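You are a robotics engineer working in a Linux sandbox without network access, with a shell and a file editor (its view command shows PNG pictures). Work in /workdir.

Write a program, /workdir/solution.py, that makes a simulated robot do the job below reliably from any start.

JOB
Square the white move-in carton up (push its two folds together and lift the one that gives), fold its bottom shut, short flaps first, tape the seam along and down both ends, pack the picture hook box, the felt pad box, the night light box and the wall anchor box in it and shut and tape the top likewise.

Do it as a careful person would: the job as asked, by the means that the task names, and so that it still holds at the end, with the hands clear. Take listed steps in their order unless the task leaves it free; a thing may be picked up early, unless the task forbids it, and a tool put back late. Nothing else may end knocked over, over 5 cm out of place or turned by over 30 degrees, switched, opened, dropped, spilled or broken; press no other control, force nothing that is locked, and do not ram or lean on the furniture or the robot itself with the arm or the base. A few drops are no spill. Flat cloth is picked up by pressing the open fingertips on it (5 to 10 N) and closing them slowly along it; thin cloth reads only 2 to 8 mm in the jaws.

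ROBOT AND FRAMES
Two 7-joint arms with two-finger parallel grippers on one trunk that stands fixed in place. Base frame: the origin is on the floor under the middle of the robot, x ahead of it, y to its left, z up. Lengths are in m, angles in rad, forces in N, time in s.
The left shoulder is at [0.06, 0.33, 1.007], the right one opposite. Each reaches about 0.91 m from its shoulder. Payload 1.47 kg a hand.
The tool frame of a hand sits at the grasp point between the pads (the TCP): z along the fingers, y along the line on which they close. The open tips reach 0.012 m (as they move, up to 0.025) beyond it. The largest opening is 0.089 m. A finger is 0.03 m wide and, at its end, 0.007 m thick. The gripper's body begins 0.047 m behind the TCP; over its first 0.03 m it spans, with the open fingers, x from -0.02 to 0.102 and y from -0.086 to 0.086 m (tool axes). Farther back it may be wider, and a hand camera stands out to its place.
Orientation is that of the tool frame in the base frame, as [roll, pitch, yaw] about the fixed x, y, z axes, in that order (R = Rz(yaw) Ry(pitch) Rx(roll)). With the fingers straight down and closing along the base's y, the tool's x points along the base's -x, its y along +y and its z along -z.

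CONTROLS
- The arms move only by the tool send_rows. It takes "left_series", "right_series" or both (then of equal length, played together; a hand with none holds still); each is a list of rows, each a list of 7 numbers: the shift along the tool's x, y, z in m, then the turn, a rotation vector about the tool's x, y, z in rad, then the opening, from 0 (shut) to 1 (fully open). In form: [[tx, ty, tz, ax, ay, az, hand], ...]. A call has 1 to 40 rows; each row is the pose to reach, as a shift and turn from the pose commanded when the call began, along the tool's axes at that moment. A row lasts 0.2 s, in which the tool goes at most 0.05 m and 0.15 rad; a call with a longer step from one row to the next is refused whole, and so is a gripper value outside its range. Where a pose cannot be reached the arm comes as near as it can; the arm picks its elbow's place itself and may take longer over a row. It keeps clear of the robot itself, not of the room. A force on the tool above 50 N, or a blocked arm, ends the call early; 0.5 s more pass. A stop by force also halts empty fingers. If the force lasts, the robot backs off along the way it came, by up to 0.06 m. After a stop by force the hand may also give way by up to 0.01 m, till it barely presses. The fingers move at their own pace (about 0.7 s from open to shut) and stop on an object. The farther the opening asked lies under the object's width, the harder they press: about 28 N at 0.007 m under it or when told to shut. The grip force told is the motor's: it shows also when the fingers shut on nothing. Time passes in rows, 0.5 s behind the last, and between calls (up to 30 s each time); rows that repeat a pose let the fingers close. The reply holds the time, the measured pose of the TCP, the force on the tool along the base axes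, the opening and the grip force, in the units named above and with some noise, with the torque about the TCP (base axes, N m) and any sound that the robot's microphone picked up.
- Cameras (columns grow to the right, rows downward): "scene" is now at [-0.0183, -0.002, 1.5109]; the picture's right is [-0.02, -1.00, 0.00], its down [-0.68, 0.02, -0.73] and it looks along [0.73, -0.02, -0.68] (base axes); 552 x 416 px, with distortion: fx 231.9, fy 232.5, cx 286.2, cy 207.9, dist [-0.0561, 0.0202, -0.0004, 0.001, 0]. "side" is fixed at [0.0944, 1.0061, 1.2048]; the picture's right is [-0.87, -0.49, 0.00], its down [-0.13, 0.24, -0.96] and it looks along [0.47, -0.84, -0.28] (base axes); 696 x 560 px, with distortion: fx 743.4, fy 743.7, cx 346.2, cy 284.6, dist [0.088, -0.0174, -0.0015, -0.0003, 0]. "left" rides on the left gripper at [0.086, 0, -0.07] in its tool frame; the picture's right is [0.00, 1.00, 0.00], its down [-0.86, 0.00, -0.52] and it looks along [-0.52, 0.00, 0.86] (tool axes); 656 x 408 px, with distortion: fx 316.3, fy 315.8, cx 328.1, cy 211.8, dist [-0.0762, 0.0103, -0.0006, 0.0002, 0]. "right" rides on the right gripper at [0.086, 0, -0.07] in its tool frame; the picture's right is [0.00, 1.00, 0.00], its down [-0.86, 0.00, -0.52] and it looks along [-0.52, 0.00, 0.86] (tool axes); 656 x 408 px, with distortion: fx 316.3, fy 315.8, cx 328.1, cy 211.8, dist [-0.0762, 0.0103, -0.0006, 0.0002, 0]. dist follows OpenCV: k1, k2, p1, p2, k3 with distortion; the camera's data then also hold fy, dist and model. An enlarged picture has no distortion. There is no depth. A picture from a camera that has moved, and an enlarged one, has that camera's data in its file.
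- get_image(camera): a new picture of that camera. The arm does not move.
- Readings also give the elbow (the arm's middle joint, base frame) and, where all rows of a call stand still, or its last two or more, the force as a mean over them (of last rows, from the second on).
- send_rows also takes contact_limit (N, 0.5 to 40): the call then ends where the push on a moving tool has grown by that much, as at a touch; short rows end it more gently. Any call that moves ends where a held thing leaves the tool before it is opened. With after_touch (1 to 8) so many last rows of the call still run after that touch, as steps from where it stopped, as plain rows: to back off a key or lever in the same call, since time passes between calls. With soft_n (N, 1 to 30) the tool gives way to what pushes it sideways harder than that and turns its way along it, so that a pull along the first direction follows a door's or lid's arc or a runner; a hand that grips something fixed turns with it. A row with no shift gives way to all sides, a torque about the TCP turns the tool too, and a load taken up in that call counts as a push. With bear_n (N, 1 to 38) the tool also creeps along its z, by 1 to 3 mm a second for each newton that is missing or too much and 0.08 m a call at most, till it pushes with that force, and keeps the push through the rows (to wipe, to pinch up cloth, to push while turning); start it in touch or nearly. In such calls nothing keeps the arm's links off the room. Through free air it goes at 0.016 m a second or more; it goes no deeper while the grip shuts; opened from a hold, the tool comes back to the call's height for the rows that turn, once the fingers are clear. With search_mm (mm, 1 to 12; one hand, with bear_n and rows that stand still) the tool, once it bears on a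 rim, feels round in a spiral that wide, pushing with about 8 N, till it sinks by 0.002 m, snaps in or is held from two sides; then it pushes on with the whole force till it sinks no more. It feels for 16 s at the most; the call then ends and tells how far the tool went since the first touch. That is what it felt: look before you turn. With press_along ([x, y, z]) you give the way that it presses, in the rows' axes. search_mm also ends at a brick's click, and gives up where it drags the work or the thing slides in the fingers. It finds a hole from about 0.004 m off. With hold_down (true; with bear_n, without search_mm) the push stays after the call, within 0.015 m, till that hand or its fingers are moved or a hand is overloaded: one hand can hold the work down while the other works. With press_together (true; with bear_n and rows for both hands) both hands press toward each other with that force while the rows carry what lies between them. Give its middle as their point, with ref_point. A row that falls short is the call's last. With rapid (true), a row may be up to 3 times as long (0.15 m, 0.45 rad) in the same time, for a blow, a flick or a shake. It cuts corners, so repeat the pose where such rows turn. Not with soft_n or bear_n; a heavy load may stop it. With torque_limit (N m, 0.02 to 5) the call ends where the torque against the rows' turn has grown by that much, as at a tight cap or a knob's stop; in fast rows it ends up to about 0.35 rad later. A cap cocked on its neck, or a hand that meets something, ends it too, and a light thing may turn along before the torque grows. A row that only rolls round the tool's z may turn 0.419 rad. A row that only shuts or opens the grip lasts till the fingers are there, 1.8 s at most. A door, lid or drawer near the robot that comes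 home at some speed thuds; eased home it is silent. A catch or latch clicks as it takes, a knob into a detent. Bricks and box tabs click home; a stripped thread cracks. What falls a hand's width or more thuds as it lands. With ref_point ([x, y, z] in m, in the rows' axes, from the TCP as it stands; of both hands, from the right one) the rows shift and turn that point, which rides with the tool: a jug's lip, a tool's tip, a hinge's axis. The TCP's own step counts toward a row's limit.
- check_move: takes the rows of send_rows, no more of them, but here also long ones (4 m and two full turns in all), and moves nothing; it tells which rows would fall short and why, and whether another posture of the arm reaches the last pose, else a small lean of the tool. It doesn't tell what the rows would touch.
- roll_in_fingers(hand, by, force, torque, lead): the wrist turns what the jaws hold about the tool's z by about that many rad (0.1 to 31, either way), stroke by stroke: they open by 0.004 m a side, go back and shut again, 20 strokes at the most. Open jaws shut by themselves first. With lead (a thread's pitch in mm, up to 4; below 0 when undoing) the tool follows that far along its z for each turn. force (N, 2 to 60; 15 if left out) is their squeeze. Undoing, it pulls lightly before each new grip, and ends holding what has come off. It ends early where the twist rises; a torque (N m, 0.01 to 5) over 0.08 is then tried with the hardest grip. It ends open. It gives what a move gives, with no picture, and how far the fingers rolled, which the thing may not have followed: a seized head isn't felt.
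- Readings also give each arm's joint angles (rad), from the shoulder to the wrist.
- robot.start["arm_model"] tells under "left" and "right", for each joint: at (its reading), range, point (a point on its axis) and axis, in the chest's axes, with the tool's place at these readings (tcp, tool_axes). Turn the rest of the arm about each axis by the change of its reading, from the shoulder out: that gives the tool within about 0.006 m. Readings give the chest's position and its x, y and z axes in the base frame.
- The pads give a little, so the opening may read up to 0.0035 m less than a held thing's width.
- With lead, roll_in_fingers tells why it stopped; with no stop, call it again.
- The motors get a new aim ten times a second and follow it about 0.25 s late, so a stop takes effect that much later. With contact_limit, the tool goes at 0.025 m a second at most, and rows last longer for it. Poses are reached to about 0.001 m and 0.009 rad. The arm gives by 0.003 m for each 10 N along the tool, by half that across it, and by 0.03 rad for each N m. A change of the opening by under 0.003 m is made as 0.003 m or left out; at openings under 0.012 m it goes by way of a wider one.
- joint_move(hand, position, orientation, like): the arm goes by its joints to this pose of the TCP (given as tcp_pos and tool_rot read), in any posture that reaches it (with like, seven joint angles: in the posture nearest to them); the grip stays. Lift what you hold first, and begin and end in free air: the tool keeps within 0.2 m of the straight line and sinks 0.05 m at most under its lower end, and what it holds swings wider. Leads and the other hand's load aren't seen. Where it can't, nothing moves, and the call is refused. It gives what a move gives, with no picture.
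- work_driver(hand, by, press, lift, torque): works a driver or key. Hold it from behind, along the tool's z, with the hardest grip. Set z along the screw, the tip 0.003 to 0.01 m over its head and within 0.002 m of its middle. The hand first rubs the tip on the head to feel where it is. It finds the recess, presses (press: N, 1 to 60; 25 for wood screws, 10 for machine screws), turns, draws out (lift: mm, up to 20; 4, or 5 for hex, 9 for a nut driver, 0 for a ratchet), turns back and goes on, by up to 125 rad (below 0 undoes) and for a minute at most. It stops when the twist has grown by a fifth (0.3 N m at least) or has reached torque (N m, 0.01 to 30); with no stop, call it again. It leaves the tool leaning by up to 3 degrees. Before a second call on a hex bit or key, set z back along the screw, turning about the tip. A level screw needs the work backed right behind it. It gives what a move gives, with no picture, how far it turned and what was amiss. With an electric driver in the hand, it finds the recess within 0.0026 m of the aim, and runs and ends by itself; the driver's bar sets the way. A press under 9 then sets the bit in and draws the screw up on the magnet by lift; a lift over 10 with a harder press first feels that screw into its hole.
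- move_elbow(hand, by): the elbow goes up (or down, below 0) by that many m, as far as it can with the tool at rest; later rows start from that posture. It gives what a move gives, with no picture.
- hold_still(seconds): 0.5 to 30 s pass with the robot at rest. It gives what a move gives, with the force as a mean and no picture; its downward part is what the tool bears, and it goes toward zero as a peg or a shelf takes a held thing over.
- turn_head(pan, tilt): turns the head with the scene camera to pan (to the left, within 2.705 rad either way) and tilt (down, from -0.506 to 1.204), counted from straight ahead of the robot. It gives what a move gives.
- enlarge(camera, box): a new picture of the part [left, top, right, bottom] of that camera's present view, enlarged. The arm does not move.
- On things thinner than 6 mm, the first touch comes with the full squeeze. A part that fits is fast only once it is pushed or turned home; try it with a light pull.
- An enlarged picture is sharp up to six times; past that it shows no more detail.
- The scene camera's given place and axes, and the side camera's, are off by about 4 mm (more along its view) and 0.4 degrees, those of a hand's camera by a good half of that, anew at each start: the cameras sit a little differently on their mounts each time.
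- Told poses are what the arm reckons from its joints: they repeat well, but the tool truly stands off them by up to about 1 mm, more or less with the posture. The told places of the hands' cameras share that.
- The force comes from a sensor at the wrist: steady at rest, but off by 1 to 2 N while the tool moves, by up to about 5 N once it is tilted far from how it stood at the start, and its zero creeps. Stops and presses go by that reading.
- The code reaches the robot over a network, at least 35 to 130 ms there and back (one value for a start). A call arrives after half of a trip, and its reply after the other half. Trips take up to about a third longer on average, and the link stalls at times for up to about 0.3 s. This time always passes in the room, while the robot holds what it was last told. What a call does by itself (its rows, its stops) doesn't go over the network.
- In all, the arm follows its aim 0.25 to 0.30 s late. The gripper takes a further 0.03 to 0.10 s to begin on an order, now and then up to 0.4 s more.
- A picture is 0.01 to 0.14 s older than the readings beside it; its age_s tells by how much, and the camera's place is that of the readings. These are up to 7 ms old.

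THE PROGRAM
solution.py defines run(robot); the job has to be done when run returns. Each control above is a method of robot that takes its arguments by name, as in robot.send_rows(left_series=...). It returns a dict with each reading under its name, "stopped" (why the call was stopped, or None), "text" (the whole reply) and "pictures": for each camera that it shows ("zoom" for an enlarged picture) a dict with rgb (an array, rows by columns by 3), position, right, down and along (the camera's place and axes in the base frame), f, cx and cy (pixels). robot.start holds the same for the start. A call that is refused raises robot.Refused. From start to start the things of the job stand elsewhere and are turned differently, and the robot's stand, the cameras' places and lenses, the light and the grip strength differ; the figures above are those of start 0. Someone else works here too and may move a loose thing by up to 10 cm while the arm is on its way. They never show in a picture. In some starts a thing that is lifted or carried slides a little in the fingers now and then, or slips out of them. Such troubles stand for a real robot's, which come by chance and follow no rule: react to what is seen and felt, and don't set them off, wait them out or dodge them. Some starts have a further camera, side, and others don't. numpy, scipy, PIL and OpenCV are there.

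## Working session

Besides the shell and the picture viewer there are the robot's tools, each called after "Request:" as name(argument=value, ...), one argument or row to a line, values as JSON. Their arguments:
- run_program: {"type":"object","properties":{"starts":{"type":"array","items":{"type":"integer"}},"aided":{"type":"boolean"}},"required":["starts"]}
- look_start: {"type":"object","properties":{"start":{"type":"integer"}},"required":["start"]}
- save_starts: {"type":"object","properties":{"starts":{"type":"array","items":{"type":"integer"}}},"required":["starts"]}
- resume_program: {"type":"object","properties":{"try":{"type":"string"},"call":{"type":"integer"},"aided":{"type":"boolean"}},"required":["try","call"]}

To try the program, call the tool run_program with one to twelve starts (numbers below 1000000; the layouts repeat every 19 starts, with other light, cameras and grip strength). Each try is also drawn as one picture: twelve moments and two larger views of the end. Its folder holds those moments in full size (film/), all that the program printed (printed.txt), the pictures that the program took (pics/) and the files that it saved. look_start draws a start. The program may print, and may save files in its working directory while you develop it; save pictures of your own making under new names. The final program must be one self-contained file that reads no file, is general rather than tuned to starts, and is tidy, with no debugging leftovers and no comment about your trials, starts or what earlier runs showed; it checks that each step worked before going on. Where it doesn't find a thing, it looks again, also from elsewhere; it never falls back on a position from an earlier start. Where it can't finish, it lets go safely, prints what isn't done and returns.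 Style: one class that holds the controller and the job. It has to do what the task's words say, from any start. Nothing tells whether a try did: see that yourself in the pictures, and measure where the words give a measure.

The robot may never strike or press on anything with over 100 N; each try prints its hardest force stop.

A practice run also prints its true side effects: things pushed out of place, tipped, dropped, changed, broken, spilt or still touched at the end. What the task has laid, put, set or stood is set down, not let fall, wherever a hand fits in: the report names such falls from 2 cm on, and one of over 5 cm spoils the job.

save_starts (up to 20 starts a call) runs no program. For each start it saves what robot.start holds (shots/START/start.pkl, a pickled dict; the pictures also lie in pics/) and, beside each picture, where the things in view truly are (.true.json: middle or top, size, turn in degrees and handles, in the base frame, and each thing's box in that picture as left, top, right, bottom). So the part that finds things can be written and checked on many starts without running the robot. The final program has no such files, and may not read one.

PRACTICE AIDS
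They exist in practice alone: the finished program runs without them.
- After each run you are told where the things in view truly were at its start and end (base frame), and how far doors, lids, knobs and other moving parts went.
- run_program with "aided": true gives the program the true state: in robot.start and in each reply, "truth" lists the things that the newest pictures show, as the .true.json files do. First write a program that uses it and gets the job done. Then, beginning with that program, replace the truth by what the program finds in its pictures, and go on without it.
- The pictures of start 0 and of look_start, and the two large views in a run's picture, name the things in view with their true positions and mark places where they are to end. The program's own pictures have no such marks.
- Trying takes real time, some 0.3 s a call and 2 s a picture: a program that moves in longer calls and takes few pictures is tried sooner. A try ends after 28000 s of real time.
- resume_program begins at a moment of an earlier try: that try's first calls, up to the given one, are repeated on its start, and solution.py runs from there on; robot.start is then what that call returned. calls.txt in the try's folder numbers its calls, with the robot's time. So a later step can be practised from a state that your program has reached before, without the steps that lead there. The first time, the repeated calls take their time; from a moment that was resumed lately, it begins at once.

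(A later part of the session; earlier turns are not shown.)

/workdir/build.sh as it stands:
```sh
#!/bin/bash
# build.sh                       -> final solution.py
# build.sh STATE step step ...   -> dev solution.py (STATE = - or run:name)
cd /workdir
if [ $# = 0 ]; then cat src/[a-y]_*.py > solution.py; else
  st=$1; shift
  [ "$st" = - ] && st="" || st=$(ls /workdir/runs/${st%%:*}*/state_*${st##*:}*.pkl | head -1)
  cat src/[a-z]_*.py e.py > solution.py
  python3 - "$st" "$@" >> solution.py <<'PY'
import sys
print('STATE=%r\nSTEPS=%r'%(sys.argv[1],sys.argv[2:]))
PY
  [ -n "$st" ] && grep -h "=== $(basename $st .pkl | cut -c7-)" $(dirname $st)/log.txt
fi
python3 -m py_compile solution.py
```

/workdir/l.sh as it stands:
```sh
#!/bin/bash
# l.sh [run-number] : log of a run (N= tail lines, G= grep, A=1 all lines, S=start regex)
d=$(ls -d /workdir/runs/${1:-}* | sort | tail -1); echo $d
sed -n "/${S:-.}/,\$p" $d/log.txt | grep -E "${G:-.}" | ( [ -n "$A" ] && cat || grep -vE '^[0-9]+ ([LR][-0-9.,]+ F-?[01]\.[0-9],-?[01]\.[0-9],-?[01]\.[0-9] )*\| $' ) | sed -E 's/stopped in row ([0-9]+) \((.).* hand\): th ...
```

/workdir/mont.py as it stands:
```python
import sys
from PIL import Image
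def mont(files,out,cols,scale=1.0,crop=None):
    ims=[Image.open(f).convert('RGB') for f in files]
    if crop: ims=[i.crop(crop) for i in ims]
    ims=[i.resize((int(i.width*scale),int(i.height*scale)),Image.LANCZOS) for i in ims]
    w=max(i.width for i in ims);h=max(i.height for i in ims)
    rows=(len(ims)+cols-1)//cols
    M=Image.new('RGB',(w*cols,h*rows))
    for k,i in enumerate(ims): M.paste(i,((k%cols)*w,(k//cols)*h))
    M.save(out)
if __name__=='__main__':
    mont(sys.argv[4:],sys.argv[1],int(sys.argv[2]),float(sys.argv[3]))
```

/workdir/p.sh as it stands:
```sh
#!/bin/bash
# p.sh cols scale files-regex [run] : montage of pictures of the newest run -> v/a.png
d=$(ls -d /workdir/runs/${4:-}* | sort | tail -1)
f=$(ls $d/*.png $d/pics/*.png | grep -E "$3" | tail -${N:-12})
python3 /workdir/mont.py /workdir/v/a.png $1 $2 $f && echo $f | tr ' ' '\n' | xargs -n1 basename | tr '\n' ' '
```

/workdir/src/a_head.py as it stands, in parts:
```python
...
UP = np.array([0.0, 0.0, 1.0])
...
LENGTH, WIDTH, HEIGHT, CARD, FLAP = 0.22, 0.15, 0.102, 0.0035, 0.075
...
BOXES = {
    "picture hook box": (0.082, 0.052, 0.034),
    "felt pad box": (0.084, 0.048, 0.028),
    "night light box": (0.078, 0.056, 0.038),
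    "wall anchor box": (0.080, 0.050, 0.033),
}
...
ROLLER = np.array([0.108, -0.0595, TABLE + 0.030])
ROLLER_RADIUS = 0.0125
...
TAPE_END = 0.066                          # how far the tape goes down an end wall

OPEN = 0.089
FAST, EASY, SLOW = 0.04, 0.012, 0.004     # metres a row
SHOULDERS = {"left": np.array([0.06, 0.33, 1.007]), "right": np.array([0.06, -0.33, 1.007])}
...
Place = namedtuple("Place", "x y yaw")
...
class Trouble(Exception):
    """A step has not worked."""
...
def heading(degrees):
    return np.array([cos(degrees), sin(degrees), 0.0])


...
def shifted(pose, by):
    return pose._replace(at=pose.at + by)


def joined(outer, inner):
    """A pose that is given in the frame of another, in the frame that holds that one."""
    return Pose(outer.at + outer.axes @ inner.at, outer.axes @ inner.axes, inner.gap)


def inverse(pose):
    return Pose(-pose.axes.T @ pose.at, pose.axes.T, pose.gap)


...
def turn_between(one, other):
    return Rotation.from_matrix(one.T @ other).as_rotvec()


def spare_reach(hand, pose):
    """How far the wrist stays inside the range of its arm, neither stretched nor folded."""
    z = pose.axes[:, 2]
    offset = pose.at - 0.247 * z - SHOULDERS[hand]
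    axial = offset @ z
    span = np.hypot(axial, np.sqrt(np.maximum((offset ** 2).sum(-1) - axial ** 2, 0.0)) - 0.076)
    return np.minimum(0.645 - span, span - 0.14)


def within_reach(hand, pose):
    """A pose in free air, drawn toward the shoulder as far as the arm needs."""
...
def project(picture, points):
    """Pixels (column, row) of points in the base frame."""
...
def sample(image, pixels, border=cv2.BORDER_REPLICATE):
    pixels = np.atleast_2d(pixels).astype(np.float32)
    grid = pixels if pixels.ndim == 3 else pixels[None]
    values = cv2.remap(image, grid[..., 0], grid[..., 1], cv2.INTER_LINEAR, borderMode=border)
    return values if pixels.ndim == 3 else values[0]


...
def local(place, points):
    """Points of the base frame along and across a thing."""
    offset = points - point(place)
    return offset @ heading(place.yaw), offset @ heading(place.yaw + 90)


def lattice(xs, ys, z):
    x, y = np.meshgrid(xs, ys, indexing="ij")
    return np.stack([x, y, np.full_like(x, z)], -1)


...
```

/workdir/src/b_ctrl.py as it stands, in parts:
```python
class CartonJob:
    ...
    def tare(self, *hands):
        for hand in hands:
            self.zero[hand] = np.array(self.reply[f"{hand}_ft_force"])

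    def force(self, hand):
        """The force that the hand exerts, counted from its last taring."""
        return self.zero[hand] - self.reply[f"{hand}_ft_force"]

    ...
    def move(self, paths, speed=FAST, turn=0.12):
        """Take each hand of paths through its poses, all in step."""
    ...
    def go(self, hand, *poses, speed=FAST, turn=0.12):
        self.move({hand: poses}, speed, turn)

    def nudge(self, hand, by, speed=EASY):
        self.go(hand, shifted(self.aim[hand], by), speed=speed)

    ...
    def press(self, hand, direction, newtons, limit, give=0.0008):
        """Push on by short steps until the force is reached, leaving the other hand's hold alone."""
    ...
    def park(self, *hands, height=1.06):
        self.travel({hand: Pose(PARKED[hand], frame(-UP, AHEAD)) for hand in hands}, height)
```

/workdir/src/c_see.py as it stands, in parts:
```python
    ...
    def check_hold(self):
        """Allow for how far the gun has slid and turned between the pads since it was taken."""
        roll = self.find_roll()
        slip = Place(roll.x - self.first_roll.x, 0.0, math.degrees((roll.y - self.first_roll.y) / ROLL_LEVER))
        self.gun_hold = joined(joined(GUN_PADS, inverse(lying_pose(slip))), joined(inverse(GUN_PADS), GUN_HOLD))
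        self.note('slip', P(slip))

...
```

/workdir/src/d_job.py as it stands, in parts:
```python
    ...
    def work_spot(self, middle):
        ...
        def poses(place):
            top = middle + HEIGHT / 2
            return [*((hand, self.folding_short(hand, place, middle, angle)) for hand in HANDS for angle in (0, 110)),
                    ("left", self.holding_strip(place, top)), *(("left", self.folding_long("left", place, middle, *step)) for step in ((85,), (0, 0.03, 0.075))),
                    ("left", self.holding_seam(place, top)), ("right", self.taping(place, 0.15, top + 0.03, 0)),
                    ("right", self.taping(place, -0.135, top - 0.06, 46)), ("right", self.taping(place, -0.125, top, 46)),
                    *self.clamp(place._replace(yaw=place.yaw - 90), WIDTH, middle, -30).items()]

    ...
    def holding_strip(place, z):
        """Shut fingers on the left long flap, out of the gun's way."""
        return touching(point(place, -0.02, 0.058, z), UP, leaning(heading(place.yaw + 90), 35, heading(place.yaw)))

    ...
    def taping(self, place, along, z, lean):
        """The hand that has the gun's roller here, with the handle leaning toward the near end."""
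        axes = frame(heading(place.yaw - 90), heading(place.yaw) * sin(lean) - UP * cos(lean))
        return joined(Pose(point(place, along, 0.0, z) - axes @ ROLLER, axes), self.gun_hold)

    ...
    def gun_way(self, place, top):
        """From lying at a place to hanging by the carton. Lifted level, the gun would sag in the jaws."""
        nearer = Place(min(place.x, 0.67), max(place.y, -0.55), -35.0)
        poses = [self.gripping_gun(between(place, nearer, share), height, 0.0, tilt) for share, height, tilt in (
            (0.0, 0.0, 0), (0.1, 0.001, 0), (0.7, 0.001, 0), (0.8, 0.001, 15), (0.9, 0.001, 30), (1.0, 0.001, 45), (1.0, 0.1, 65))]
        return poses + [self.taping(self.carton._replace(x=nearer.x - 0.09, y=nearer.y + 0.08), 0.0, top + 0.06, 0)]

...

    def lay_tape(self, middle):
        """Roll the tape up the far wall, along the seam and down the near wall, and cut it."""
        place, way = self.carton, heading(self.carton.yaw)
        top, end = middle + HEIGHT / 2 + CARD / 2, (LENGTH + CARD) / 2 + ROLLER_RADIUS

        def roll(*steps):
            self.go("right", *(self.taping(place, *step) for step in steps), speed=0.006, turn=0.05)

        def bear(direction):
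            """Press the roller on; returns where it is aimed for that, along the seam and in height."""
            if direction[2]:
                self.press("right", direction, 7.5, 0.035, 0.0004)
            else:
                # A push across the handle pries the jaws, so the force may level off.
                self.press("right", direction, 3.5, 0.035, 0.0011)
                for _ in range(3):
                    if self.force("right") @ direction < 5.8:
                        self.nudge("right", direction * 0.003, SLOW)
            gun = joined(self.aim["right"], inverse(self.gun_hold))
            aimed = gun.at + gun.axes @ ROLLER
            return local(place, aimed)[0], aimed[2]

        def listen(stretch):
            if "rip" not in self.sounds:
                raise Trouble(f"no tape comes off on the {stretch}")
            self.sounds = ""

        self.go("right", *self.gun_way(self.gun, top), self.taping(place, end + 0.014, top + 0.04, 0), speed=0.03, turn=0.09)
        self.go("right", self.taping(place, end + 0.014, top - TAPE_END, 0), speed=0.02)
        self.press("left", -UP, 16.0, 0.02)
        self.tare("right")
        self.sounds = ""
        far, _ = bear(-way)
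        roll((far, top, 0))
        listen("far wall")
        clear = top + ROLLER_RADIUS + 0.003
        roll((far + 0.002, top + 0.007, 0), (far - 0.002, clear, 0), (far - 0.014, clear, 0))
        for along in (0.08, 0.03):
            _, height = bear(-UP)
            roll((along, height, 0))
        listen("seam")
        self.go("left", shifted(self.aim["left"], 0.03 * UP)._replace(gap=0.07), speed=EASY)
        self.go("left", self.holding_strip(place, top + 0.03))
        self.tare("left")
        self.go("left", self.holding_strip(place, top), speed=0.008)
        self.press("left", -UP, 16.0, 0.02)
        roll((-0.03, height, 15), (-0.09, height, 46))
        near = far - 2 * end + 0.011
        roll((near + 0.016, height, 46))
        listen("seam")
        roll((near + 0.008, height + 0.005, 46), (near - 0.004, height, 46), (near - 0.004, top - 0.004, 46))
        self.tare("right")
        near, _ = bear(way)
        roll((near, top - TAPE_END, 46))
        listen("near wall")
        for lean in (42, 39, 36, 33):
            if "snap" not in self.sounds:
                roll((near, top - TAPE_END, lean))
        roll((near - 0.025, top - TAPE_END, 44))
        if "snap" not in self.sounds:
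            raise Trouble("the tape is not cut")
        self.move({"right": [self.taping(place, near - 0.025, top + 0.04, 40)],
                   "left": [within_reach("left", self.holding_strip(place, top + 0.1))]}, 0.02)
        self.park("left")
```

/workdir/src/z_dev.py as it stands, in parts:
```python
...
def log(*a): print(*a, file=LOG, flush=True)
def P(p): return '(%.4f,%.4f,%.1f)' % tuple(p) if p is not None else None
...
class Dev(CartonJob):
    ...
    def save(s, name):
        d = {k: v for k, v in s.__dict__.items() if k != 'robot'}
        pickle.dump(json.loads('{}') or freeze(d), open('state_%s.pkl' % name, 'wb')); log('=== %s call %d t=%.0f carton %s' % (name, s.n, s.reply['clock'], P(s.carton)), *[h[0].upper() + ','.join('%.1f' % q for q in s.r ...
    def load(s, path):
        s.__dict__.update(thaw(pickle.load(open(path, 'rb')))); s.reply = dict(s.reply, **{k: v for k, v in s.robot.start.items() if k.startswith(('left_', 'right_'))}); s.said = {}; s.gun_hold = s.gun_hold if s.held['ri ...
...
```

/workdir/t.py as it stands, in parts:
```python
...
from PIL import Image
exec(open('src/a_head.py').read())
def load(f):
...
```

```bash
cd /workdir; W=110 N=90 ./l.sh | grep -v "fit "
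```

```text
/workdir/runs/061_start15
123 R0.672,-0.693,0.776 F-1.0,0.5,-0.3 w0.0220 | 
124 get_image | inhand=46,-18,6/0
TRY 2.2
126 R0.589,-0.519,1.060 F2.2,-0.6,3.1 w0.0220 | 
127 R0.782,-0.191,1.149 F3.0,-0.9,2.4 w0.0220 | 
128 get_image | inhand=46,-18,6/-1
  note slip (-0.0004,0.0000,0.3)
129 R0.782,-0.191,1.043 F2.4,-1.2,1.7 w0.0220 | 
130 get_image | inhand=46,-16,6/-1
  note slip (-0.0005,0.0000,0.4)
131 R0.782,-0.191,1.043 F2.2,-0.9,2.4 w0.0220 | inhand=48,-18,6/-1
132 R0.773,-0.188,1.043 F0.3,0.3,0.4 w0.0220 | inhand=46,-18,6/-1
133 R0.770,-0.187,1.043 F-1.9,0.6,0.6 w0.0220 | inhand=46,-16,6/-1
134 R0.769,-0.187,1.103 F-1.5,1.3,-0.3 w0.0220 | inhand=46,-18,6/-1
135 R0.780,-0.191,1.102 F0.1,0.1,0.0 w0.0220 | inhand=46,-18,6/0
136 R0.780,-0.191,1.153 F0.1,0.3,0.1 w0.0220 | inhand=46,-18,6/-1
137 R0.733,-0.174,1.153 F0.2,0.0,0.3 w0.0220 | inhand=48,-18,6/-1
138 get_image | inhand=48,-18,6/0
  note slip (-0.0001,0.0000,-0.9)
139 R0.558,-0.565,0.870 F0.8,1.0,1.3 w0.0220 | inhand=46,-18,6/-1
140 R0.567,-0.553,0.813 F0.2,1.1,1.2 w0.0220 | inhand=46,-18,6/0
141 R0.672,-0.693,0.775 F-2.2,1.5,-0.5 w0.0220 | gun=0.719,-0.676,0.770/0/1
142 R0.672,-0.692,0.775 F-2.3,1.1,-2.7 | gun=0.718,-0.675,0.769/0/0
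143 R0.673,-0.693,0.896 F-2.2,0.9,-3.1 | 
144 R0.672,-0.693,0.906 F-2.0,1.2,-3.1 | 
146 R0.670,-0.693,0.815 F-2.0,0.9,-2.6 | 
148 R0.670,-0.693,0.775 F-0.6,-0.2,0.0 w0.0220 | 
149 get_image | inhand=48,-18,6/0
TRY 2.9
151 R0.589,-0.519,1.060 F2.3,-0.4,3.3 w0.0220 | 
152 R0.782,-0.191,1.149 F1.9,-1.0,2.0 w0.0220 | 
153 get_image | inhand=48,-18,8/0
  note slip (-0.0008,0.0000,1.8)
154 R0.783,-0.191,1.042 F2.0,-1.0,2.6 w0.0220 | inhand=48,-16,6/0
  note slip (-0.0006,0.0000,0.8)
156 R0.782,-0.191,1.042 F2.2,-0.9,2.4 w0.0220 | inhand=48,-18,6/0
157 R0.772,-0.187,1.042 F-0.3,-0.1,0.0 w0.0220 | 
158 R0.770,-0.186,1.043 F-2.3,0.4,-0.3 w0.0220 | 
159 R0.769,-0.186,1.043 F-2.5,1.0,0.7 w0.0220 | 
160 R0.769,-0.186,1.103 F-1.9,0.7,0.3 w0.0220 | 
161 R0.780,-0.190,1.104 F0.4,0.1,0.5 w0.0220 | 
162 R0.779,-0.191,1.154 F0.0,0.1,0.2 w0.0220 | inhand=48,-16,6/0
163 R0.732,-0.173,1.154 F0.1,-0.3,-0.1 w0.0220 | inhand=48,-18,6/0
  note slip (-0.0003,0.0000,-0.1)
165 R0.560,-0.564,0.872 F0.3,0.6,1.3 w0.0220 | 
166 R0.567,-0.553,0.814 F-0.3,1.3,1.7 w0.0220 | inhand=48,-16,6/0
167 R0.673,-0.692,0.775 F-2.0,0.9,1.3 w0.0220 | gun=0.721,-0.675,0.770/0/1
168 R0.673,-0.693,0.775 F-2.2,1.1,-2.7 | gun=0.721,-0.675,0.769/0/0
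169 R0.673,-0.692,0.896 F-2.8,1.1,-2.7 | 
170 R0.673,-0.692,0.905 F-2.8,1.0,-2.4 | 
172 R0.674,-0.693,0.816 F-2.3,1.1,-2.7 | 
174 R0.674,-0.692,0.775 F-0.9,0.4,0.0 w0.0220 | 
TRY 3.6
177 R0.588,-0.519,1.060 F2.7,-0.5,3.8 w0.0220 | inhand=46,-18,6/-1
178 R0.783,-0.192,1.149 F2.2,-0.9,2.9 w0.0220 | inhand=48,-18,6/0
  note slip (-0.0003,0.0000,-0.3)
180 R0.783,-0.191,1.043 F2.1,-1.2,3.1 w0.0220 | inhand=46,-16,6/0
  note slip (-0.0009,0.0000,-0.2)
182 R0.783,-0.191,1.043 F2.1,-1.0,2.8 w0.0220 | inhand=46,-18,6/0
183 R0.773,-0.187,1.043 F0.0,0.0,0.0 w0.0220 | inhand=48,-18,6/-1
184 R0.769,-0.187,1.043 F-2.4,1.0,-0.2 w0.0220 | inhand=48,-18,6/0
185 R0.767,-0.187,1.043 F-2.9,1.3,0.3 w0.0220 | 
186 R0.767,-0.186,1.103 F-2.2,1.1,-0.3 w0.0220 | inhand=46,-18,6/-1
187 R0.777,-0.189,1.102 F0.3,0.1,0.0 w0.0220 | 
188 R0.777,-0.189,1.152 F0.4,-0.4,0.3 w0.0220 | inhand=46,-18,6/0
189 R0.730,-0.172,1.152 F0.1,0.3,-0.1 w0.0220 | 
  note slip (-0.0005,0.0000,-1.2)
191 R0.559,-0.564,0.870 F0.7,1.0,0.9 w0.0220 | inhand=52,-18,8/3
192 R0.567,-0.553,0.813 F-0.1,0.8,1.2 w0.0220 | inhand=52,-18,8/4
193 R0.673,-0.692,0.775 F-1.7,1.5,1.7 w0.0220 | gun=0.723,-0.674,0.769/0/1
194 R0.673,-0.692,0.775 F-2.2,0.8,-2.8 | gun=0.723,-0.675,0.769/0/0
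195 R0.673,-0.692,0.894 F-2.4,1.0,-2.8 | 
=== end call 195 t=410 carton (0.6215,-0.1270,-19.5) L1.4,0.5,-0.7,1.8,0.2,0.5,0.4 R-0.8,0.7,0.2,1.3,0.0,0.8,-
```

```bash
cd /workdir; cat > e.py <<'E'
def chk(j,hand,poses):
    st=j.aim[hand]
    rows=[[*map(float,st.axes.T@(p.at-st.at)),*map(float,turn_between(st.axes,p.axes)),0.0] for p in poses]
    r=j.robot.check_move(**{hand+'_series':rows})
    return ' '.join(l for l in r['text'].split('\n') if not l.startswith(('clock','left_','right_','chest','head')))
def exp(j):
    j.go('right',j.taping(j.carton,-0.15,0.96,46)); j.go('right',j.taping(j.carton,0.0,0.96,20))
    for place in (Place(.62,-.13,-20),Place(.62,-.13,-32),Place(.58,-.16,-20),Place(.58,-.16,-32),Place(.62,-.07,-20),Place(.62,-.22,-25)):
      for top in (.9187,.8455):
        out=[]
        for L in (50,56,62,68,74):
            ps=[j.taping(place,a,z,l) for a,z,l in ((0,top+.0125,20),(-.06,top+.0125,40),(-.11,top+.0125,L),(-.135,top,L),(-.135,top-.03,L),(-.135,top-.06,L))]
            t=chk(j,'right',ps); m=re.search(r'row (\d): ([^;]*);',t)
            out.append('%d:%s(%.3f)'%(L,m.group(1)+m.group(2)[:22] if m else 'ok',min(spare_reach('right',p) for p in ps)))
        log(P(place),top,*out,'far %.3f'%spare_reach('right',j.taping(place,.14,top+.02,0)))
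    log(t[:400])
E
./build.sh 059_start5:fail 'exp(j)'
```

```text
=== fail call 150 t=317 carton (0.6275,-0.1140,-23.9) L0.2,0.8,0.2,1.0,0.5,1.3,-0.1 R0.2,-0.5,0.5,2.7,2.6,0.6,-0.1
```

Request:
resume_program(
  try="059_start5",
  call=150,
  aided=false,
)

```text
start 5: the program ran to its end; ended at 325 s after 62 calls; force stops 0; side effects: mk carton back bottom is still touched; mk gun is still touched; picture: runs/062_start5/film.png
truly, at the start (base frame, m): picture hook box middle [0.794, 0.209, 0.766], turned -127.0 degrees; white move-in carton inside top [0.591, -0.152, 0.818], turned -87.0 degrees; felt pad box middle [0.724, 0.117, 0.763], turned -127.0 degrees; night light box middle [0.874, 0.149, 0.768], turned -127.0 degrees; wall anchor box middle [0.804, 0.056, 0.765], turned -127.0 degrees; white move-in carton back bottom flap middle [0.554, -0.304, 0.751], turned to 0.0 degrees (shut 90.0, open 0.0); white move-in carton right bottom flap middle [0.559, -0.339, 0.744], turned to -0.0 degrees (shut 90.0, open 0.0); white move-in carton front bottom flap middle [0.547, -0.154, 0.742], turned to 0.0 degrees (shut 90.0, open 0.0); white move-in carton left bottom flap middle [0.549, -0.119, 0.748], turned to 0.0 degrees (shut 90.0, open 0.0); white move-in carton back wall middle [0.643, -0.3, 0.751], turned to 178.0 degrees (shut 90.0, open 0.0); white move-in carton right wall middle [0.644, -0.335, 0.744], turned to 2.0 degrees (shut 90.0, open 0.0); white move-in carton left wall middle [0.634, -0.115, 0.748], turned to 2.0 degrees (shut 90.0, open 0.0)
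truly, at the end (base frame, m): white move-in carton middle [0.604, -0.187, 0.866], turned -23.0 degrees; picture hook box middle [0.794, 0.209, 0.766], turned -127.0 degrees; white move-in carton inside top [0.633, -0.116, 0.911], turned -23.0 degrees; felt pad box middle [0.724, 0.117, 0.763], turned -127.0 degrees; night light box middle [0.874, 0.149, 0.768], turned -127.0 degrees; wall anchor box middle [0.804, 0.056, 0.765], turned -127.0 degrees; white move-in carton back bottom flap middle [0.653, -0.083, 0.917], turned to 90.4 degrees (shut 90.0, open 0.0); white move-in carton back wall middle [0.668, -0.048, 0.866], turned to 92.1 degrees (shut 90.0, open 0.0); red tape gun middle [0.628, -0.115, 1.107], turned -26.0 degrees; white move-in carton left bottom flap middle [0.567, -0.09, 0.909], turned to 96.9 degrees (shut 90.0, open 0.0); white move-in carton front bottom flap middle [0.618, -0.152, 0.917], turned to 90.5 degrees (shut 90.0, open 0.0); white move-in carton right bottom flap middle [0.704, -0.145, 0.912], turned to 91.6 degrees (shut 90.0, open 0.0); white move-in carton left wall middle [0.533, -0.074, 0.866], turned to 87.9 degrees (shut 90.0, open 0.0); white move-in carton back top flap middle [0.668, -0.049, 0.778], turned to 2.1 degrees (shut 90.0, open 0.0); white move-in carton right wall middle [0.739, -0.161, 0.866], turned to 87.9 degrees (shut 90.0, open 0.0); white move-in carton left top flap middle [0.533, -0.074, 0.782], turned to -0.0 degrees (shut 90.0, open 0.0)
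truly, parts that move: white move-in carton back bottom flap turns from 90 (shut) to 0 (open) degrees: 0 at the start, -1.5 to 90.4 on the way, 90.4 at the end; white move-in carton right bottom flap turns from 90 (shut) to 0 (open) degrees: -0 at the start, -0 to 148.8 on the way, 91.6 at the end; white move-in carton front bottom flap turns from 90 (shut) to 0 (open) degrees: 0 at the start, -0.5 to 90.5 on the way, 90.5 at the end; white move-in carton left bottom flap turns from 90 (shut) to 0 (open) degrees: 0 at the start, 0 to 160.1 on the way, 96.9 at the end; white move-in carton back wall turns from 90 (shut) to 0 (open) degrees: 178 at the start, 47 to 178 on the way, 92.1 at the end; white move-in carton right wall turns from 90 (shut) to 0 (open) degrees: 2 at the start, 2 to 133 on the way, 87.9 at the end; white move-in carton left wall turns from 90 (shut) to 0 (open) degrees: 2 at the start, 2 to 133 on the way, 87.9 at the end; white move-in carton back top flap turns from 90 (shut) to 0 (open) degrees: 0 at the start, -1.6 to 2.5 on the way, 2.1 at the end
```

```bash
cd /workdir; W=420 N=90 ./l.sh | grep -v "fit "
```

```text
/workdir/runs/062_start5
=== 0_exp call 150 t=317 carton (0.6275,-0.1140,-23.9) L0.2,0.8,0.2,1.0,0.5,1.3,-0.1 R0.2,-0.5,0.5,2.7,2.6,0.6,-0.1
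151 R0.384,-0.013,1.117 F0.1,-0.2,0.6 w0.0219 | 
152 R0.595,-0.105,1.151 F0.0,0.0,0.3 w0.0219 | 
(0.6200,-0.1300,-20.0) 0.9187 50:ok(0.024) 56:ok(0.018) 62:ok(0.014) 68:ok(0.012) 74:ok(0.018) far 0.041
(0.6200,-0.1300,-20.0) 0.8455 50:ok(0.025) 56:ok(0.021) 62:ok(0.024) 68:ok(0.028) 74:ok(0.023) far 0.059
(0.6200,-0.1300,-32.0) 0.9187 50:ok(0.076) 56:ok(0.073) 62:ok(0.070) 68:ok(0.068) 74:ok(0.067) far 0.094
(0.6200,-0.1300,-32.0) 0.8455 50:ok(0.078) 56:ok(0.077) 62:ok(0.077) 68:4joint 1, 6 at its end (0.075) 74:3joint 1, 6 at its end (0.074) far 0.114
(0.5800,-0.1600,-20.0) 0.9187 50:ok(-0.025) 56:ok(-0.031) 62:ok(-0.036) 68:ok(-0.035) 74:5the arm would meet the(-0.026) far 0.074
(0.5800,-0.1600,-20.0) 0.8455 50:ok(-0.025) 56:ok(-0.026) 62:ok(-0.020) 68:ok(-0.019) 74:ok(-0.025) far 0.094
(0.5800,-0.1600,-32.0) 0.9187 50:ok(0.026) 56:ok(0.023) 62:ok(0.021) 68:ok(0.019) 74:ok(0.018) far 0.127
(0.5800,-0.1600,-32.0) 0.8455 50:ok(0.029) 56:ok(0.029) 62:ok(0.028) 68:ok(0.026) 74:ok(0.025) far 0.148
(0.6200,-0.0700,-20.0) 0.9187 50:ok(0.067) 56:ok(0.063) 62:ok(0.059) 68:ok(0.059) 74:6joint 2, 5 at its end (0.062) far 0.045
(0.6200,-0.0700,-20.0) 0.8455 50:ok(0.068) 56:ok(0.068) 62:ok(0.073) 68:ok(0.076) 74:ok(0.069) far 0.063
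(0.6200,-0.2200,-25.0) 0.9187 50:ok(-0.010) 56:ok(-0.018) 62:ok(-0.024) 68:ok(-0.027) 74:ok(-0.023) far 0.046
(0.6200,-0.2200,-25.0) 0.8455 50:ok(-0.011) 56:ok(-0.017) 62:ok(-0.017) 68:ok(-0.015) 74:ok(-0.017) far 0.064
every row is in reach
=== end call 152 t=321 carton (0.6275,-0.1140,-23.9) L0.2,0.8,0.2,1.0,0.5,1.3,-0.1 R0.4,-0.1,-0.1,2.1,1.5,0.8,1.0
```

```bash
cd /workdir; python3 - <<'E'
p='src/d_job.py'; s=open(p).read()
old=s[s.index('    def lay_tape(self, middle):'):]
new='''    def lay_tape(self, middle):
        """Roll the tape up the far wall, along the seam and down the near wall, and cut it."""
        place, way = self.carton, heading(self.carton.yaw)
        top, end = middle + HEIGHT / 2 + CARD / 2, (LENGTH + CARD) / 2 + ROLLER_RADIUS

        def roll(*steps):
            self.go("right", *(self.taping(place, *step) for step in steps), speed=0.006, turn=0.05)

        def bear(direction, give):
            """Press the roller on; returns where it is aimed for that, along the seam and in height."""
            self.press("right", direction, 4.0, 0.035, give)
            for _ in range(3):      # A push across the handle pries the jaws, so the force may level off.
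                if self.force("right") @ direction < 5.5:
                    self.nudge("right", direction * 2.5 * give, SLOW)
            gun = joined(self.aim["right"], inverse(self.gun_hold))
            aimed = gun.at + gun.axes @ ROLLER
            return local(place, aimed)[0], aimed[2]

        def listen(stretch):
            if "rip" not in self.sounds:
                raise Trouble(f"no tape comes off on the {stretch}")
            self.sounds = self.sounds.replace("rip", "")

        self.go("right", *self.gun_way(self.gun, top), speed=0.03, turn=0.09)
        self.check_hold()
        self.go("right", self.taping(place, end + 0.014, top + 0.04, 0), speed=0.03)
        self.go("right", self.taping(place, end + 0.014, top - TAPE_END, 0), speed=0.02)
        self.press("left", -UP, 16.0, 0.02)
        self.check_hold()
        roll((end + 0.01, top - TAPE_END, 0))
        self.tare("right")
        self.sounds = ""
        far, _ = bear(-way, 0.0012)
        roll((far, top, 0))
        listen("far wall")
        clear = top + ROLLER_RADIUS + 0.003
        roll((far + 0.004, top + 0.007, 0), (far, clear, 0), (far - 0.012, clear, 0))
        for along in (0.08, 0.03):
            _, height = bear(-UP, 0.0005)
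            roll((along, height, 0))
        listen("seam")
        self.go("left", shifted(self.aim["left"], 0.03 * UP)._replace(gap=0.07), speed=EASY)
        self.go("left", self.holding_strip(place, top + 0.03))
        self.tare("left")
        self.go("left", self.holding_strip(place, top), speed=0.008)
        self.press("left", -UP, 16.0, 0.02)
        self.check_hold()
        roll((0.025, height, 0), (-0.02, height, 15), (-0.075, height - 0.002, NEAR_LEAN))
        _, height = bear(-UP, 0.001)
        near = -end - 0.006
        roll((near + 0.02, height, NEAR_LEAN))
        listen("seam")
        roll((near + 0.008, top + 0.009, NEAR_LEAN), (near, top + 0.004, NEAR_LEAN), (near, top - 0.006, NEAR_LEAN))
        near, _ = bear(way, 0.0008)
        roll((near, top - TAPE_END, NEAR_LEAN))
        listen("near wall")
        self.sounds = ""
        for lean in (50, 46, 43, 40, 37):
            if "snap" not in self.sounds:
                roll((near, top - TAPE_END + 0.008, lean))
        roll((near - 0.025, top - TAPE_END, 50))
        if "snap" not in self.sounds:
            raise Trouble("the tape is not cut")
        self.move({"right": [self.taping(place, near - 0.025, top + 0.04, 40)],
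                   "left": [within_reach("left", self.holding_strip(place, top + 0.1))]}, 0.02)
        self.park("left")
'''
s=s.replace(old,new)
s=s.replace('''("right", self.taping(place, -0.135, top - 0.06, 46)), ("right", self.taping(place, -0.125, top, 46)),''','''("right", self.taping(place, -0.135, top, NEAR_LEAN)),''')
open(p,'w').write(s)
p='src/a_head.py'; s=open(p).read()
s=s.replace('''
OPEN = 0.089''','''NEAR_LEAN = 63                            # of the gun at the near wall, which it then meets almost end on

OPEN = 0.089''')
s=s.replace("np.minimum(0.645 - span, span - 0.14)","np.minimum(0.645 - span, span - 0.125)")
open(p,'w').write(s)
E
./build.sh 059_start5:8_take take_gun 'j.find_carton(ON_FLAPS)' 'j.lay_tape(ON_FLAPS)' 'j.put_gun_back(.9187)' 'j.snap([.61,-.14,.86],.2)' turn_upright
```

```text
=== 8_take_gun call 107 t=243 carton (0.6220,-0.1150,-23.4) L0.8,0.4,-0.1,1.8,-0.2,0.5,0.5 R0.5,-0.1,-0.5,1.9,0.4,1.1,1.8
```

Request:
resume_program(
  try="059_start5",
  call=107,
  aided=true,
)

```text
start 5: the program ran to its end; ended at 398 s after 83 calls; force stops 0; side effects: none; picture: runs/063_start5/film.png
truly, at the start (base frame, m): picture hook box middle [0.794, 0.209, 0.766], turned -127.0 degrees; white move-in carton inside top [0.591, -0.152, 0.818], turned -87.0 degrees; felt pad box middle [0.724, 0.117, 0.763], turned -127.0 degrees; night light box middle [0.874, 0.149, 0.768], turned -127.0 degrees; wall anchor box middle [0.804, 0.056, 0.765], turned -127.0 degrees; white move-in carton back bottom flap middle [0.554, -0.304, 0.751], turned to 0.0 degrees (shut 90.0, open 0.0); white move-in carton right bottom flap middle [0.559, -0.339, 0.744], turned to -0.0 degrees (shut 90.0, open 0.0); white move-in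 carton front bottom flap middle [0.547, -0.154, 0.742], turned to 0.0 degrees (shut 90.0, open 0.0); white move-in carton left bottom flap middle [0.549, -0.119, 0.748], turned to 0.0 degrees (shut 90.0, open 0.0); white move-in carton back wall middle [0.643, -0.3, 0.751], turned to 178.0 degrees (shut 90.0, open 0.0); white move-in carton right wall middle [0.644, -0.335, 0.744], turned to 2.0 degrees (shut 90.0, open 0.0); white move-in carton left wall middle [0.634, -0.115, 0.748], turned to 2.0 degrees (shut 90.0, open 0.0)
truly, at the end (base frame, m): white move-in carton middle [0.605, -0.203, 0.792], turned 158.0 degrees; picture hook box middle [0.794, 0.209, 0.766], turned -127.0 degrees; white move-in carton inside top [0.634, -0.132, 0.748], turned 158.0 degrees; felt pad box middle [0.724, 0.117, 0.763], turned -127.0 degrees; night light box middle [0.874, 0.149, 0.768], turned -127.0 degrees; wall anchor box middle [0.804, 0.056, 0.765], turned -127.0 degrees; white move-in carton front top flap middle [0.605, -0.202, 0.881], turned to 1.0 degrees (shut 90.0, open 0.0); white move-in carton back top flap middle [0.657, -0.059, 0.881], turned to 1.0 degrees (shut 90.0, open 0.0); white move-in carton right top flap middle [0.528, -0.089, 0.877], turned to 0.2 degrees (shut 90.0, open 0.0); white move-in carton back wall middle [0.658, -0.059, 0.792], turned to 92.1 degrees (shut 90.0, open 0.0); white move-in carton left top flap middle [0.735, -0.173, 0.877], turned to -0.0 degrees (shut 90.0, open 0.0); white move-in carton right wall middle [0.528, -0.089, 0.792], turned to 87.9 degrees (shut 90.0, open 0.0); white move-in carton front bottom flap middle [0.619, -0.168, 0.742], turned to 90.4 degrees (shut 90.0, open 0.0); white move-in carton left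 wall middle [0.735, -0.173, 0.792], turned to 87.9 degrees (shut 90.0, open 0.0); white move-in carton back bottom flap middle [0.643, -0.094, 0.742], turned to 90.3 degrees (shut 90.0, open 0.0); white move-in carton left bottom flap middle [0.699, -0.16, 0.748], turned to 93.9 degrees (shut 90.0, open 0.0)
truly, parts that move: white move-in carton back bottom flap turns from 90 (shut) to 0 (open) degrees: 0 at the start, -1.5 to 90.4 on the way, 90.3 at the end; white move-in carton right bottom flap turns from 90 (shut) to 0 (open) degrees: -0 at the start, -0 to 148.8 on the way, 90.9 at the end; white move-in carton front bottom flap turns from 90 (shut) to 0 (open) degrees: 0 at the start, -0.5 to 90.5 on the way, 90.4 at the end; white move-in carton left bottom flap turns from 90 (shut) to 0 (open) degrees: 0 at the start, 0 to 160.1 on the way, 93.9 at the end; white move-in carton back wall turns from 90 (shut) to 0 (open) degrees: 178 at the start, 47 to 178 on the way, 92.1 at the end; white move-in carton right wall turns from 90 (shut) to 0 (open) degrees: 2 at the start, 2 to 133 on the way, 87.9 at the end; white move-in carton left wall turns from 90 (shut) to 0 (open) degrees: 2 at the start, 2 to 133 on the way, 87.9 at the end; white move-in carton back top flap turns from 90 (shut) to 0 (open) degrees: 0 at the start, -1.6 to 1.7 on the way, 1 at the end
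```

```bash
cd /workdir; W=170 N=90 ./l.sh | grep -v "fit " | sed 's/ w0.0219//'
```

```text
/workdir/runs/063_start5
=== 0_take_gun call 107 t=243 carton (0.6220,-0.1150,-23.4) L0.8,0.4,-0.1,1.8,-0.2,0.5,0.5 R0.5,-0.1,-0.5,1.9,0.4,1.1,1.8
108 R0.678,-0.644,0.905 F0.0,1.0,-0.9 | kbf=90 ktf=2 fbf=90 ftf=1 lbf=97 lw=88 rbf=90 pad=0.724,0.117,0.763/-127/0 ligh=0.874,0.149,0.768/-127/0 hook=0.794,0.209,0.766/-1
112 R0.670,-0.640,0.775 F-0.8,1.4,-1.5 | gun=0.719,-0.622,0.769/1/0
113 get_image | inhand=48,-18,6/0
=== 1_find_carton call 113 t=253 carton (0.6220,-0.1150,-23.4) L0.8,0.4,-0.1,1.8,-0.2,0.5,0.5 R-0.2,0.8,-0.4,1.5,0.8,0.6,-1.0
114 enlarge | C=0.597,-0.186,0.866/-24/90
=== 2_lay_tape call 114 t=253 carton (0.6275,-0.1140,-23.9) L0.8,0.4,-0.1,1.8,-0.2,0.5,0.5 R-0.2,0.8,-0.4,1.5,0.8,0.6,-1.0
115 R0.588,-0.519,1.059 F-0.1,-1.3,4.2 | 
116 R0.609,-0.489,1.169 F-0.1,-1.4,4.6 | inhand=48,-18,6/-1
117 get_image | inhand=48,-18,6/0
  note slip (-0.0002,0.0000,0.8)
118 R0.783,-0.189,1.148 F0.5,-1.8,4.3 | 
119 R0.782,-0.189,1.042 F-0.2,-1.8,3.7 | inhand=54,-18,8/2
  note slip (0.0048,0.0000,2.4)
121 R0.779,-0.187,1.046 F-0.1,-1.6,4.3 | 
122 R0.775,-0.185,1.047 F-0.5,0.1,0.1 | 
123 R0.772,-0.184,1.047 F-2.0,1.2,-0.1 | 
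124 R0.769,-0.184,1.047 F-2.6,1.6,-0.1 | 
125 R0.768,-0.183,1.047 F-3.0,1.7,-0.2 | 
126 R0.766,-0.182,1.048 F-4.0,2.0,-0.5 w0.0225 | 
127 R0.764,-0.182,1.048 F-4.8,1.9,-0.1 w0.0225 | inhand=54,-18,8/3
128 R0.762,-0.180,1.048 F-5.6,2.1,-0.7 w0.0231 | inhand=54,-20,8/2
129 R0.761,-0.180,1.114 F-3.5,1.7,-0.3 w0.0237 heard: rip, rip | inhand=52,-20,8/2
130 R0.748,-0.174,1.128 F0.1,0.1,0.0 heard: rip | inhand=54,-18,8/2
131 R0.748,-0.174,1.127 F-0.1,0.0,-0.8 | 
132 R0.749,-0.174,1.127 F-0.1,0.1,-3.8 | inhand=54,-18,8/3
133 R0.749,-0.174,1.127 F-0.8,0.3,-6.7 | rbf=91 inhand=54,-16,8/2
134 R0.730,-0.166,1.127 F-1.0,0.5,-7.5 heard: rip | rbf=92
135 R0.729,-0.166,1.127 F-0.9,0.2,-5.9 | inhand=54,-18,8/2
136 R0.730,-0.166,1.127 F-0.3,0.1,-4.8 | 
137 R0.729,-0.166,1.127 F-0.4,0.0,-5.6 | 
138 R0.683,-0.145,1.127 F-0.8,0.4,-6.8 heard: rip, rip | inhand=54,-18,8/3
139 L0.567,-0.091,0.959 F0.4,0.3,0.0 | inhand=54,-18,8/2
140 L0.638,-0.041,0.973 F-1.3,-0.6,1.2 | inhand=56,-18,8/2
141 L0.639,-0.041,0.943 F0.1,0.1,-0.7 | inhand=56,-18,8/3
142 L0.638,-0.041,0.941 F1.4,-0.8,-5.3 | inhand=54,-18,8/3
143 L0.638,-0.041,0.940 F4.0,-2.7,-10.9 | ktf=1
144 L0.638,-0.041,0.940 F5.8,-3.7,-14.8 | 
  note slip (0.0056,0.0000,2.7)
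146 R0.481,-0.055,1.083 F-0.9,0.5,-9.1 w0.0237 heard: rip, rip, rip | C=0.597,-0.187,0.866/-24/90 inhand=52,-20,8/2
147 R0.410,-0.025,1.047 F-0.5,1.1,-3.6 heard: rip, rip | inhand=54,-16,8/2
148 R0.409,-0.024,1.046 F0.0,0.4,-4.9 heard: rip | inhand=54,-18,8/3
149 R0.410,-0.024,1.044 F0.7,-0.2,-7.1 | inhand=52,-18,8/2
150 R0.377,-0.010,1.043 F0.6,-0.1,-6.8 w0.0225 heard: rip | inhand=54,-18,8/2
151 R0.359,-0.001,1.031 F0.1,0.2,-0.7 | inhand=54,-16,6/2
152 R0.362,-0.003,1.032 F0.2,0.2,-0.7 | inhand=54,-16,8/2
153 R0.366,-0.004,1.031 F0.2,0.4,-0.7 | inhand=54,-16,6/2
154 R0.368,-0.005,1.031 F0.1,0.5,-0.8 | inhand=54,-16,8/2
155 L0.639,-0.042,0.940 F3.3,-1.4,-14.5 R0.371,-0.006,1.031 F2.4,-0.4,-1.0 | inhand=54,-18,8/2
156 R0.371,-0.007,1.031 F2.9,-1.1,-1.2 | C=0.598,-0.187,0.866/-24/90 inhand=54,-16,8/2
157 R0.372,-0.007,1.031 F3.2,-1.3,-1.2 w0.0225 | inhand=54,-16,6/2
158 R0.373,-0.007,1.031 F4.4,-1.5,-1.3 w0.0225 heard: rip | C=0.599,-0.187,0.866/-24/90
159 L0.640,-0.042,0.940 F0.2,0.7,-13.4 R0.376,-0.007,1.031 F4.7,-2.0,-1.2 w0.0228 | C=0.599,-0.188,0.866/-24/90 inhand=54,-16,8/2
160 R0.377,-0.009,1.030 F4.2,-1.9,-0.7 w0.0231 | C=0.600,-0.188,0.866/-24/90 inhand=54,-16,6/2
161 R0.378,-0.009,0.971 F3.9,-1.8,-1.1 w0.0231 heard: rip | inhand=54,-14,6/2
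162 R0.406,-0.022,1.012 F2.4,-0.6,-0.4 w0.0231 | inhand=56,-14,6/1
163 R0.416,-0.026,1.020 F2.1,-0.5,-0.5 w0.0231 | inhand=56,-16,6/2
164 R0.424,-0.030,1.026 F2.5,-0.9,-0.8 w0.0231 heard: snap | C=0.600,-0.187,0.866/-24/90 inhand=54,-16,6/1
165 R0.384,-0.012,1.004 F0.1,0.3,-0.8 w0.0225 | inhand=54,-16,8/2
166 L0.621,-0.029,1.043 F0.3,-0.1,-0.5 R0.411,-0.024,1.130 F0.1,0.2,-0.6 | C=0.596,-0.185,0.866/-23/90 inhand=54,-16,8/3
167 L0.300,0.470,1.079 F0.1,1.1,-0.8 | inhand=54,-18,8/2
=== 3_put_gun_back call 167 t=338 carton (0.6275,-0.1140,-23.9) L-0.2,-0.7,-0.2,2.3,-0.1,1.5,-0.4 R0.7,-0.6,0.1,2.5,2.0,0.1,0.4
168 R0.565,-0.547,0.953 F0.0,0.8,-1.0 | inhand=58,-16,8/3
169 R0.561,-0.548,0.813 F0.0,0.6,-0.7 | inhand=58,-18,8/3
170 R0.664,-0.639,0.775 F0.2,1.5,-1.8 | t-sh=1.041,-0.762,0.786/0/0 gun=0.722,-0.621,0.770/1/1
171 R0.665,-0.639,0.775 F-0.2,1.5,-4.8 | gun=0.723,-0.621,0.769/1/0
172 R0.665,-0.638,0.895 F-0.3,1.6,-4.5 | 
=== 4_snap call 172 t=356 carton (0.6275,-0.1140,-23.9) L-0.2,-0.7,-0.2,2.3,-0.1,1.5,-0.4 R0.3,1.0,-1.3,1.5,1.4,1.2,-1.2
=== 5_turn_upright call 173 t=356 carton (0.6275,-0.1140,-23.9) L-0.2,-0.7,-0.2,2.3,-0.1,1.5,-0.4 R0.3,1.0,-1.3,1.5,1.4,1.2,-1.2
  spot (0.5600,-0.1600,-22.0) -> (0.6300,-0.1300,-22.0) room 0.073 foot 0.021 reach [0.184 0.109 0.075 0.078 0.037 0.108 0.109 0.145 0.043 0.058 0.02  0.115]
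175 L0.633,0.035,1.056 F0.2,-0.4,-1.2 R0.563,-0.231,1.055 F-0.3,1.3,-5.2 | 
176 L0.634,0.035,1.052 F0.2,-0.2,-0.6 R0.564,-0.231,1.045 F-0.5,1.0,-5.3 | 
177 L0.674,0.002,0.882 F0.5,-0.1,-0.5 R0.565,-0.221,0.872 F0.0,1.4,-5.5 | 
178 L0.667,-0.018,0.883 F-4.5,-10.8,-0.9 R0.576,-0.201,0.872 F5.6,11.0,0.2 | C=0.599,-0.185,0.866/-23/90 rbf=91
179 L0.672,-0.033,0.935 F-7.2,-13.6,1.0 R0.602,-0.225,0.932 F7.7,12.5,1.9 | C=0.605,-0.200,0.918/-58/90 lbf=95
180 L0.672,-0.033,0.877 F-6.9,-12.8,1.0 R0.601,-0.225,0.874 F6.8,11.6,1.8 | C=0.604,-0.200,0.860/-52/90
181 L0.677,-0.015,0.868 F-0.1,0.1,-0.1 R0.590,-0.247,0.862 F-0.2,-1.0,2.4 | C=0.601,-0.202,0.853/67/88
185 L0.670,-0.035,0.869 F-3.9,-12.0,-1.1 R0.582,-0.219,0.858 F3.5,10.5,-0.9 | C=0.604,-0.203,0.855/68/88
186 L0.672,-0.033,0.894 F-6.7,-12.8,2.6 R0.601,-0.225,0.889 F6.8,11.1,2.2 | C=0.607,-0.201,0.875/157/90 lbf=94
187 L0.672,-0.033,0.819 F-6.9,-11.7,2.1 R0.601,-0.225,0.813 F6.9,10.3,1.6 | C=0.606,-0.201,0.799/157/89
188 L0.677,-0.014,0.809 F0.1,0.2,0.8 R0.590,-0.247,0.804 F0.0,-1.6,2.5 | C=0.605,-0.203,0.792/158/90
=== end call 190 t=397 carton (0.6260,-0.1250,-21.3) L0.1,0.9,0.5,0.9,0.1,1.4,1.6 R1.3,0.8,-1.7,1.9,1.2,1.5,1.3
```

```bash
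cd /workdir; N=3 ./p.sh 3 1 'pics/.*zoom'
```

```text
210_zoom.png 211_zoom.png 229_zoom.png 
```

View /workdir/v/a.png

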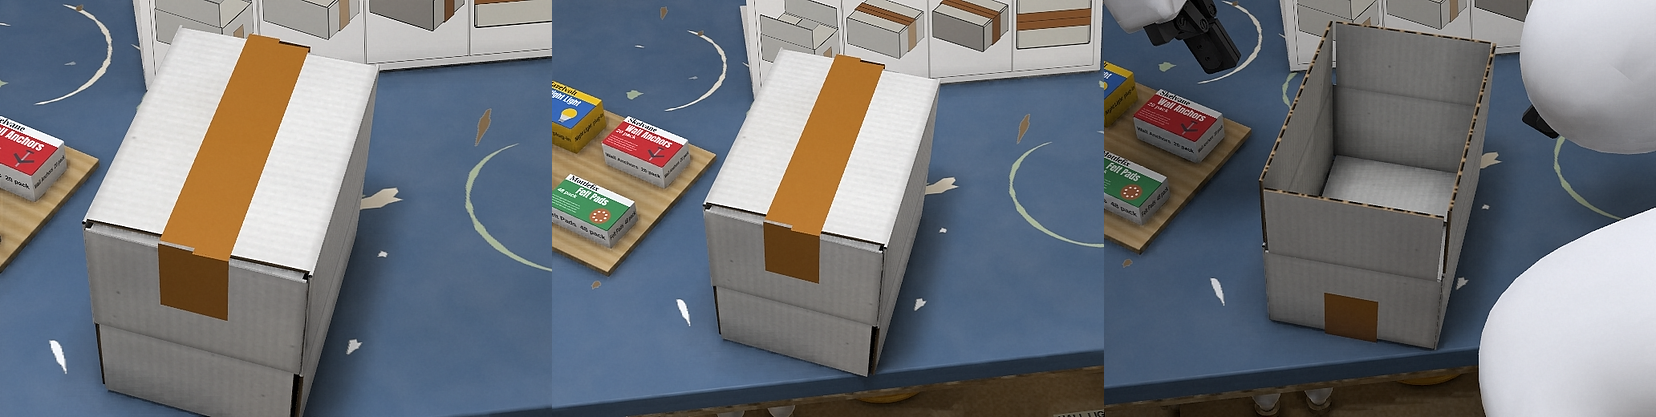

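```bash
cd /workdir; python3 - <<'E'
import pickle,json,numpy as np,cv2,glob
from PIL import Image
exec(open('src/a_head.py').read())
tiles=[]
for n in range(19):
    s=pickle.load(open('shots/%d/start.pkl'%n,'rb')); p=s['pictures']['scene']
    T={}
    for f in glob.glob('shots/%d/pics/*.true.json'%n):
        d=json.load(open(f)); d=d if isinstance(d,list) else d.get('things',d)
        for t in d: T[t['name']]=t
    bs=[T[k] for k in BOXES if k in T]
    c=np.mean([b['centre'] for b in bs],0)
    print(n,len(bs),np.round(c,2),[ (round(b['centre'][0],2),round(b['centre'][1],2)) for b in bs],bs[0].get('yaw'),[k for k in T if 'carton' not in k and k not in BOXES and k not in('red tape gun','spares board')][:5])
    g=lattice(c[0]-np.linspace(-.2,.2,200),c[1]-np.linspace(-.2,.2,200),0.78)
    tiles.append(sample(p['rgb'],project(p,g)))
tiles.append(tiles[0]*0)
Image.fromarray(np.vstack([np.hstack(tiles[i:i+7]+[tiles[-1]]*(7-len(tiles[i:i+7]))) for i in (0,7,14)])).save('v/a.png')
print(bs[0])
E
```

```text
0 4 [0.76 0.22 0.77] [(0.81, 0.28), (0.69, 0.26), (0.82, 0.18), (0.7, 0.17)] -172.0 []
1 4 [0.71 0.17 0.77] [(0.65, 0.21), (0.67, 0.1), (0.75, 0.23), (0.77, 0.12)] -79.0 []
2 4 [0.66 0.17 0.77] [(0.67, 0.1), (0.74, 0.19), (0.59, 0.15), (0.66, 0.25)] 56.0 []
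3 4 [0.7  0.07 0.77] [(0.65, 0.13), (0.65, 0.01), (0.75, 0.13), (0.75, 0.01)] -91.0 []
4 4 [0.66 0.22 0.77] [(0.73, 0.18), (0.69, 0.29), (0.64, 0.15), (0.6, 0.26)] 109.0 []
5 4 [0.8  0.13 0.77] [(0.79, 0.21), (0.72, 0.12), (0.87, 0.15), (0.8, 0.06)] -127.0 []
6 4 [0.58 0.27 0.77] [(0.51, 0.24), (0.62, 0.21), (0.54, 0.34), (0.65, 0.3)] -17.0 []
7 4 [0.63 0.16 0.77] [(0.69, 0.2), (0.58, 0.21), (0.68, 0.1), (0.57, 0.11)] 173.0 []
8 4 [0.65 0.23 0.77] [(0.64, 0.16), (0.73, 0.23), (0.58, 0.23), (0.67, 0.31)] 39.0 []
9 4 [0.64 0.06 0.77] [(0.69, 0.11), (0.57, 0.1), (0.7, 0.01), (0.58, 0.0)] -175.0 []
10 4 [0.59 0.2  0.77] [(0.63, 0.13), (0.66, 0.24), (0.53, 0.15), (0.56, 0.27)] 78.0 []
11 4 [ 0.6  -0.02  0.77] [(0.54, 0.03), (0.56, -0.08), (0.64, 0.05), (0.66, -0.06)] -79.0 []
12 4 [0.67 0.17 0.77] [(0.62, 0.23), (0.62, 0.11), (0.72, 0.23), (0.72, 0.11)] -90.0 []
13 4 [0.64 0.06 0.77] [(0.7, 0.11), (0.58, 0.11), (0.69, 0.01), (0.58, 0.01)] 179.0 []
14 4 [0.61 0.1  0.77] [(0.61, 0.17), (0.53, 0.09), (0.68, 0.1), (0.6, 0.02)] -134.0 []
15 4 [0.64 0.1  0.77] [(0.68, 0.03), (0.7, 0.14), (0.58, 0.05), (0.61, 0.16)] 79.0 []
16 4 [0.66 0.29 0.77] [(0.59, 0.31), (0.65, 0.21), (0.67, 0.36), (0.74, 0.27)] -56.0 []
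17 4 [0.55 0.23 0.77] [(0.62, 0.19), (0.58, 0.3), (0.52, 0.16), (0.49, 0.27)] 106.0 []
18 4 [0.68 0.12 0.77] [(0.61, 0.14), (0.68, 0.04), (0.69, 0.2), (0.76, 0.11)] -51.0 []
{'name': 'picture hook box', 'centre': [0.608, 0.135, 0.766], 'size': [0.082, 0.052, 0.034], 'yaw': -51.0, 'tilt': 0, 'foot_top_z': [0.749, 0.783], 'box': [26, 232, 89, 288]}
```

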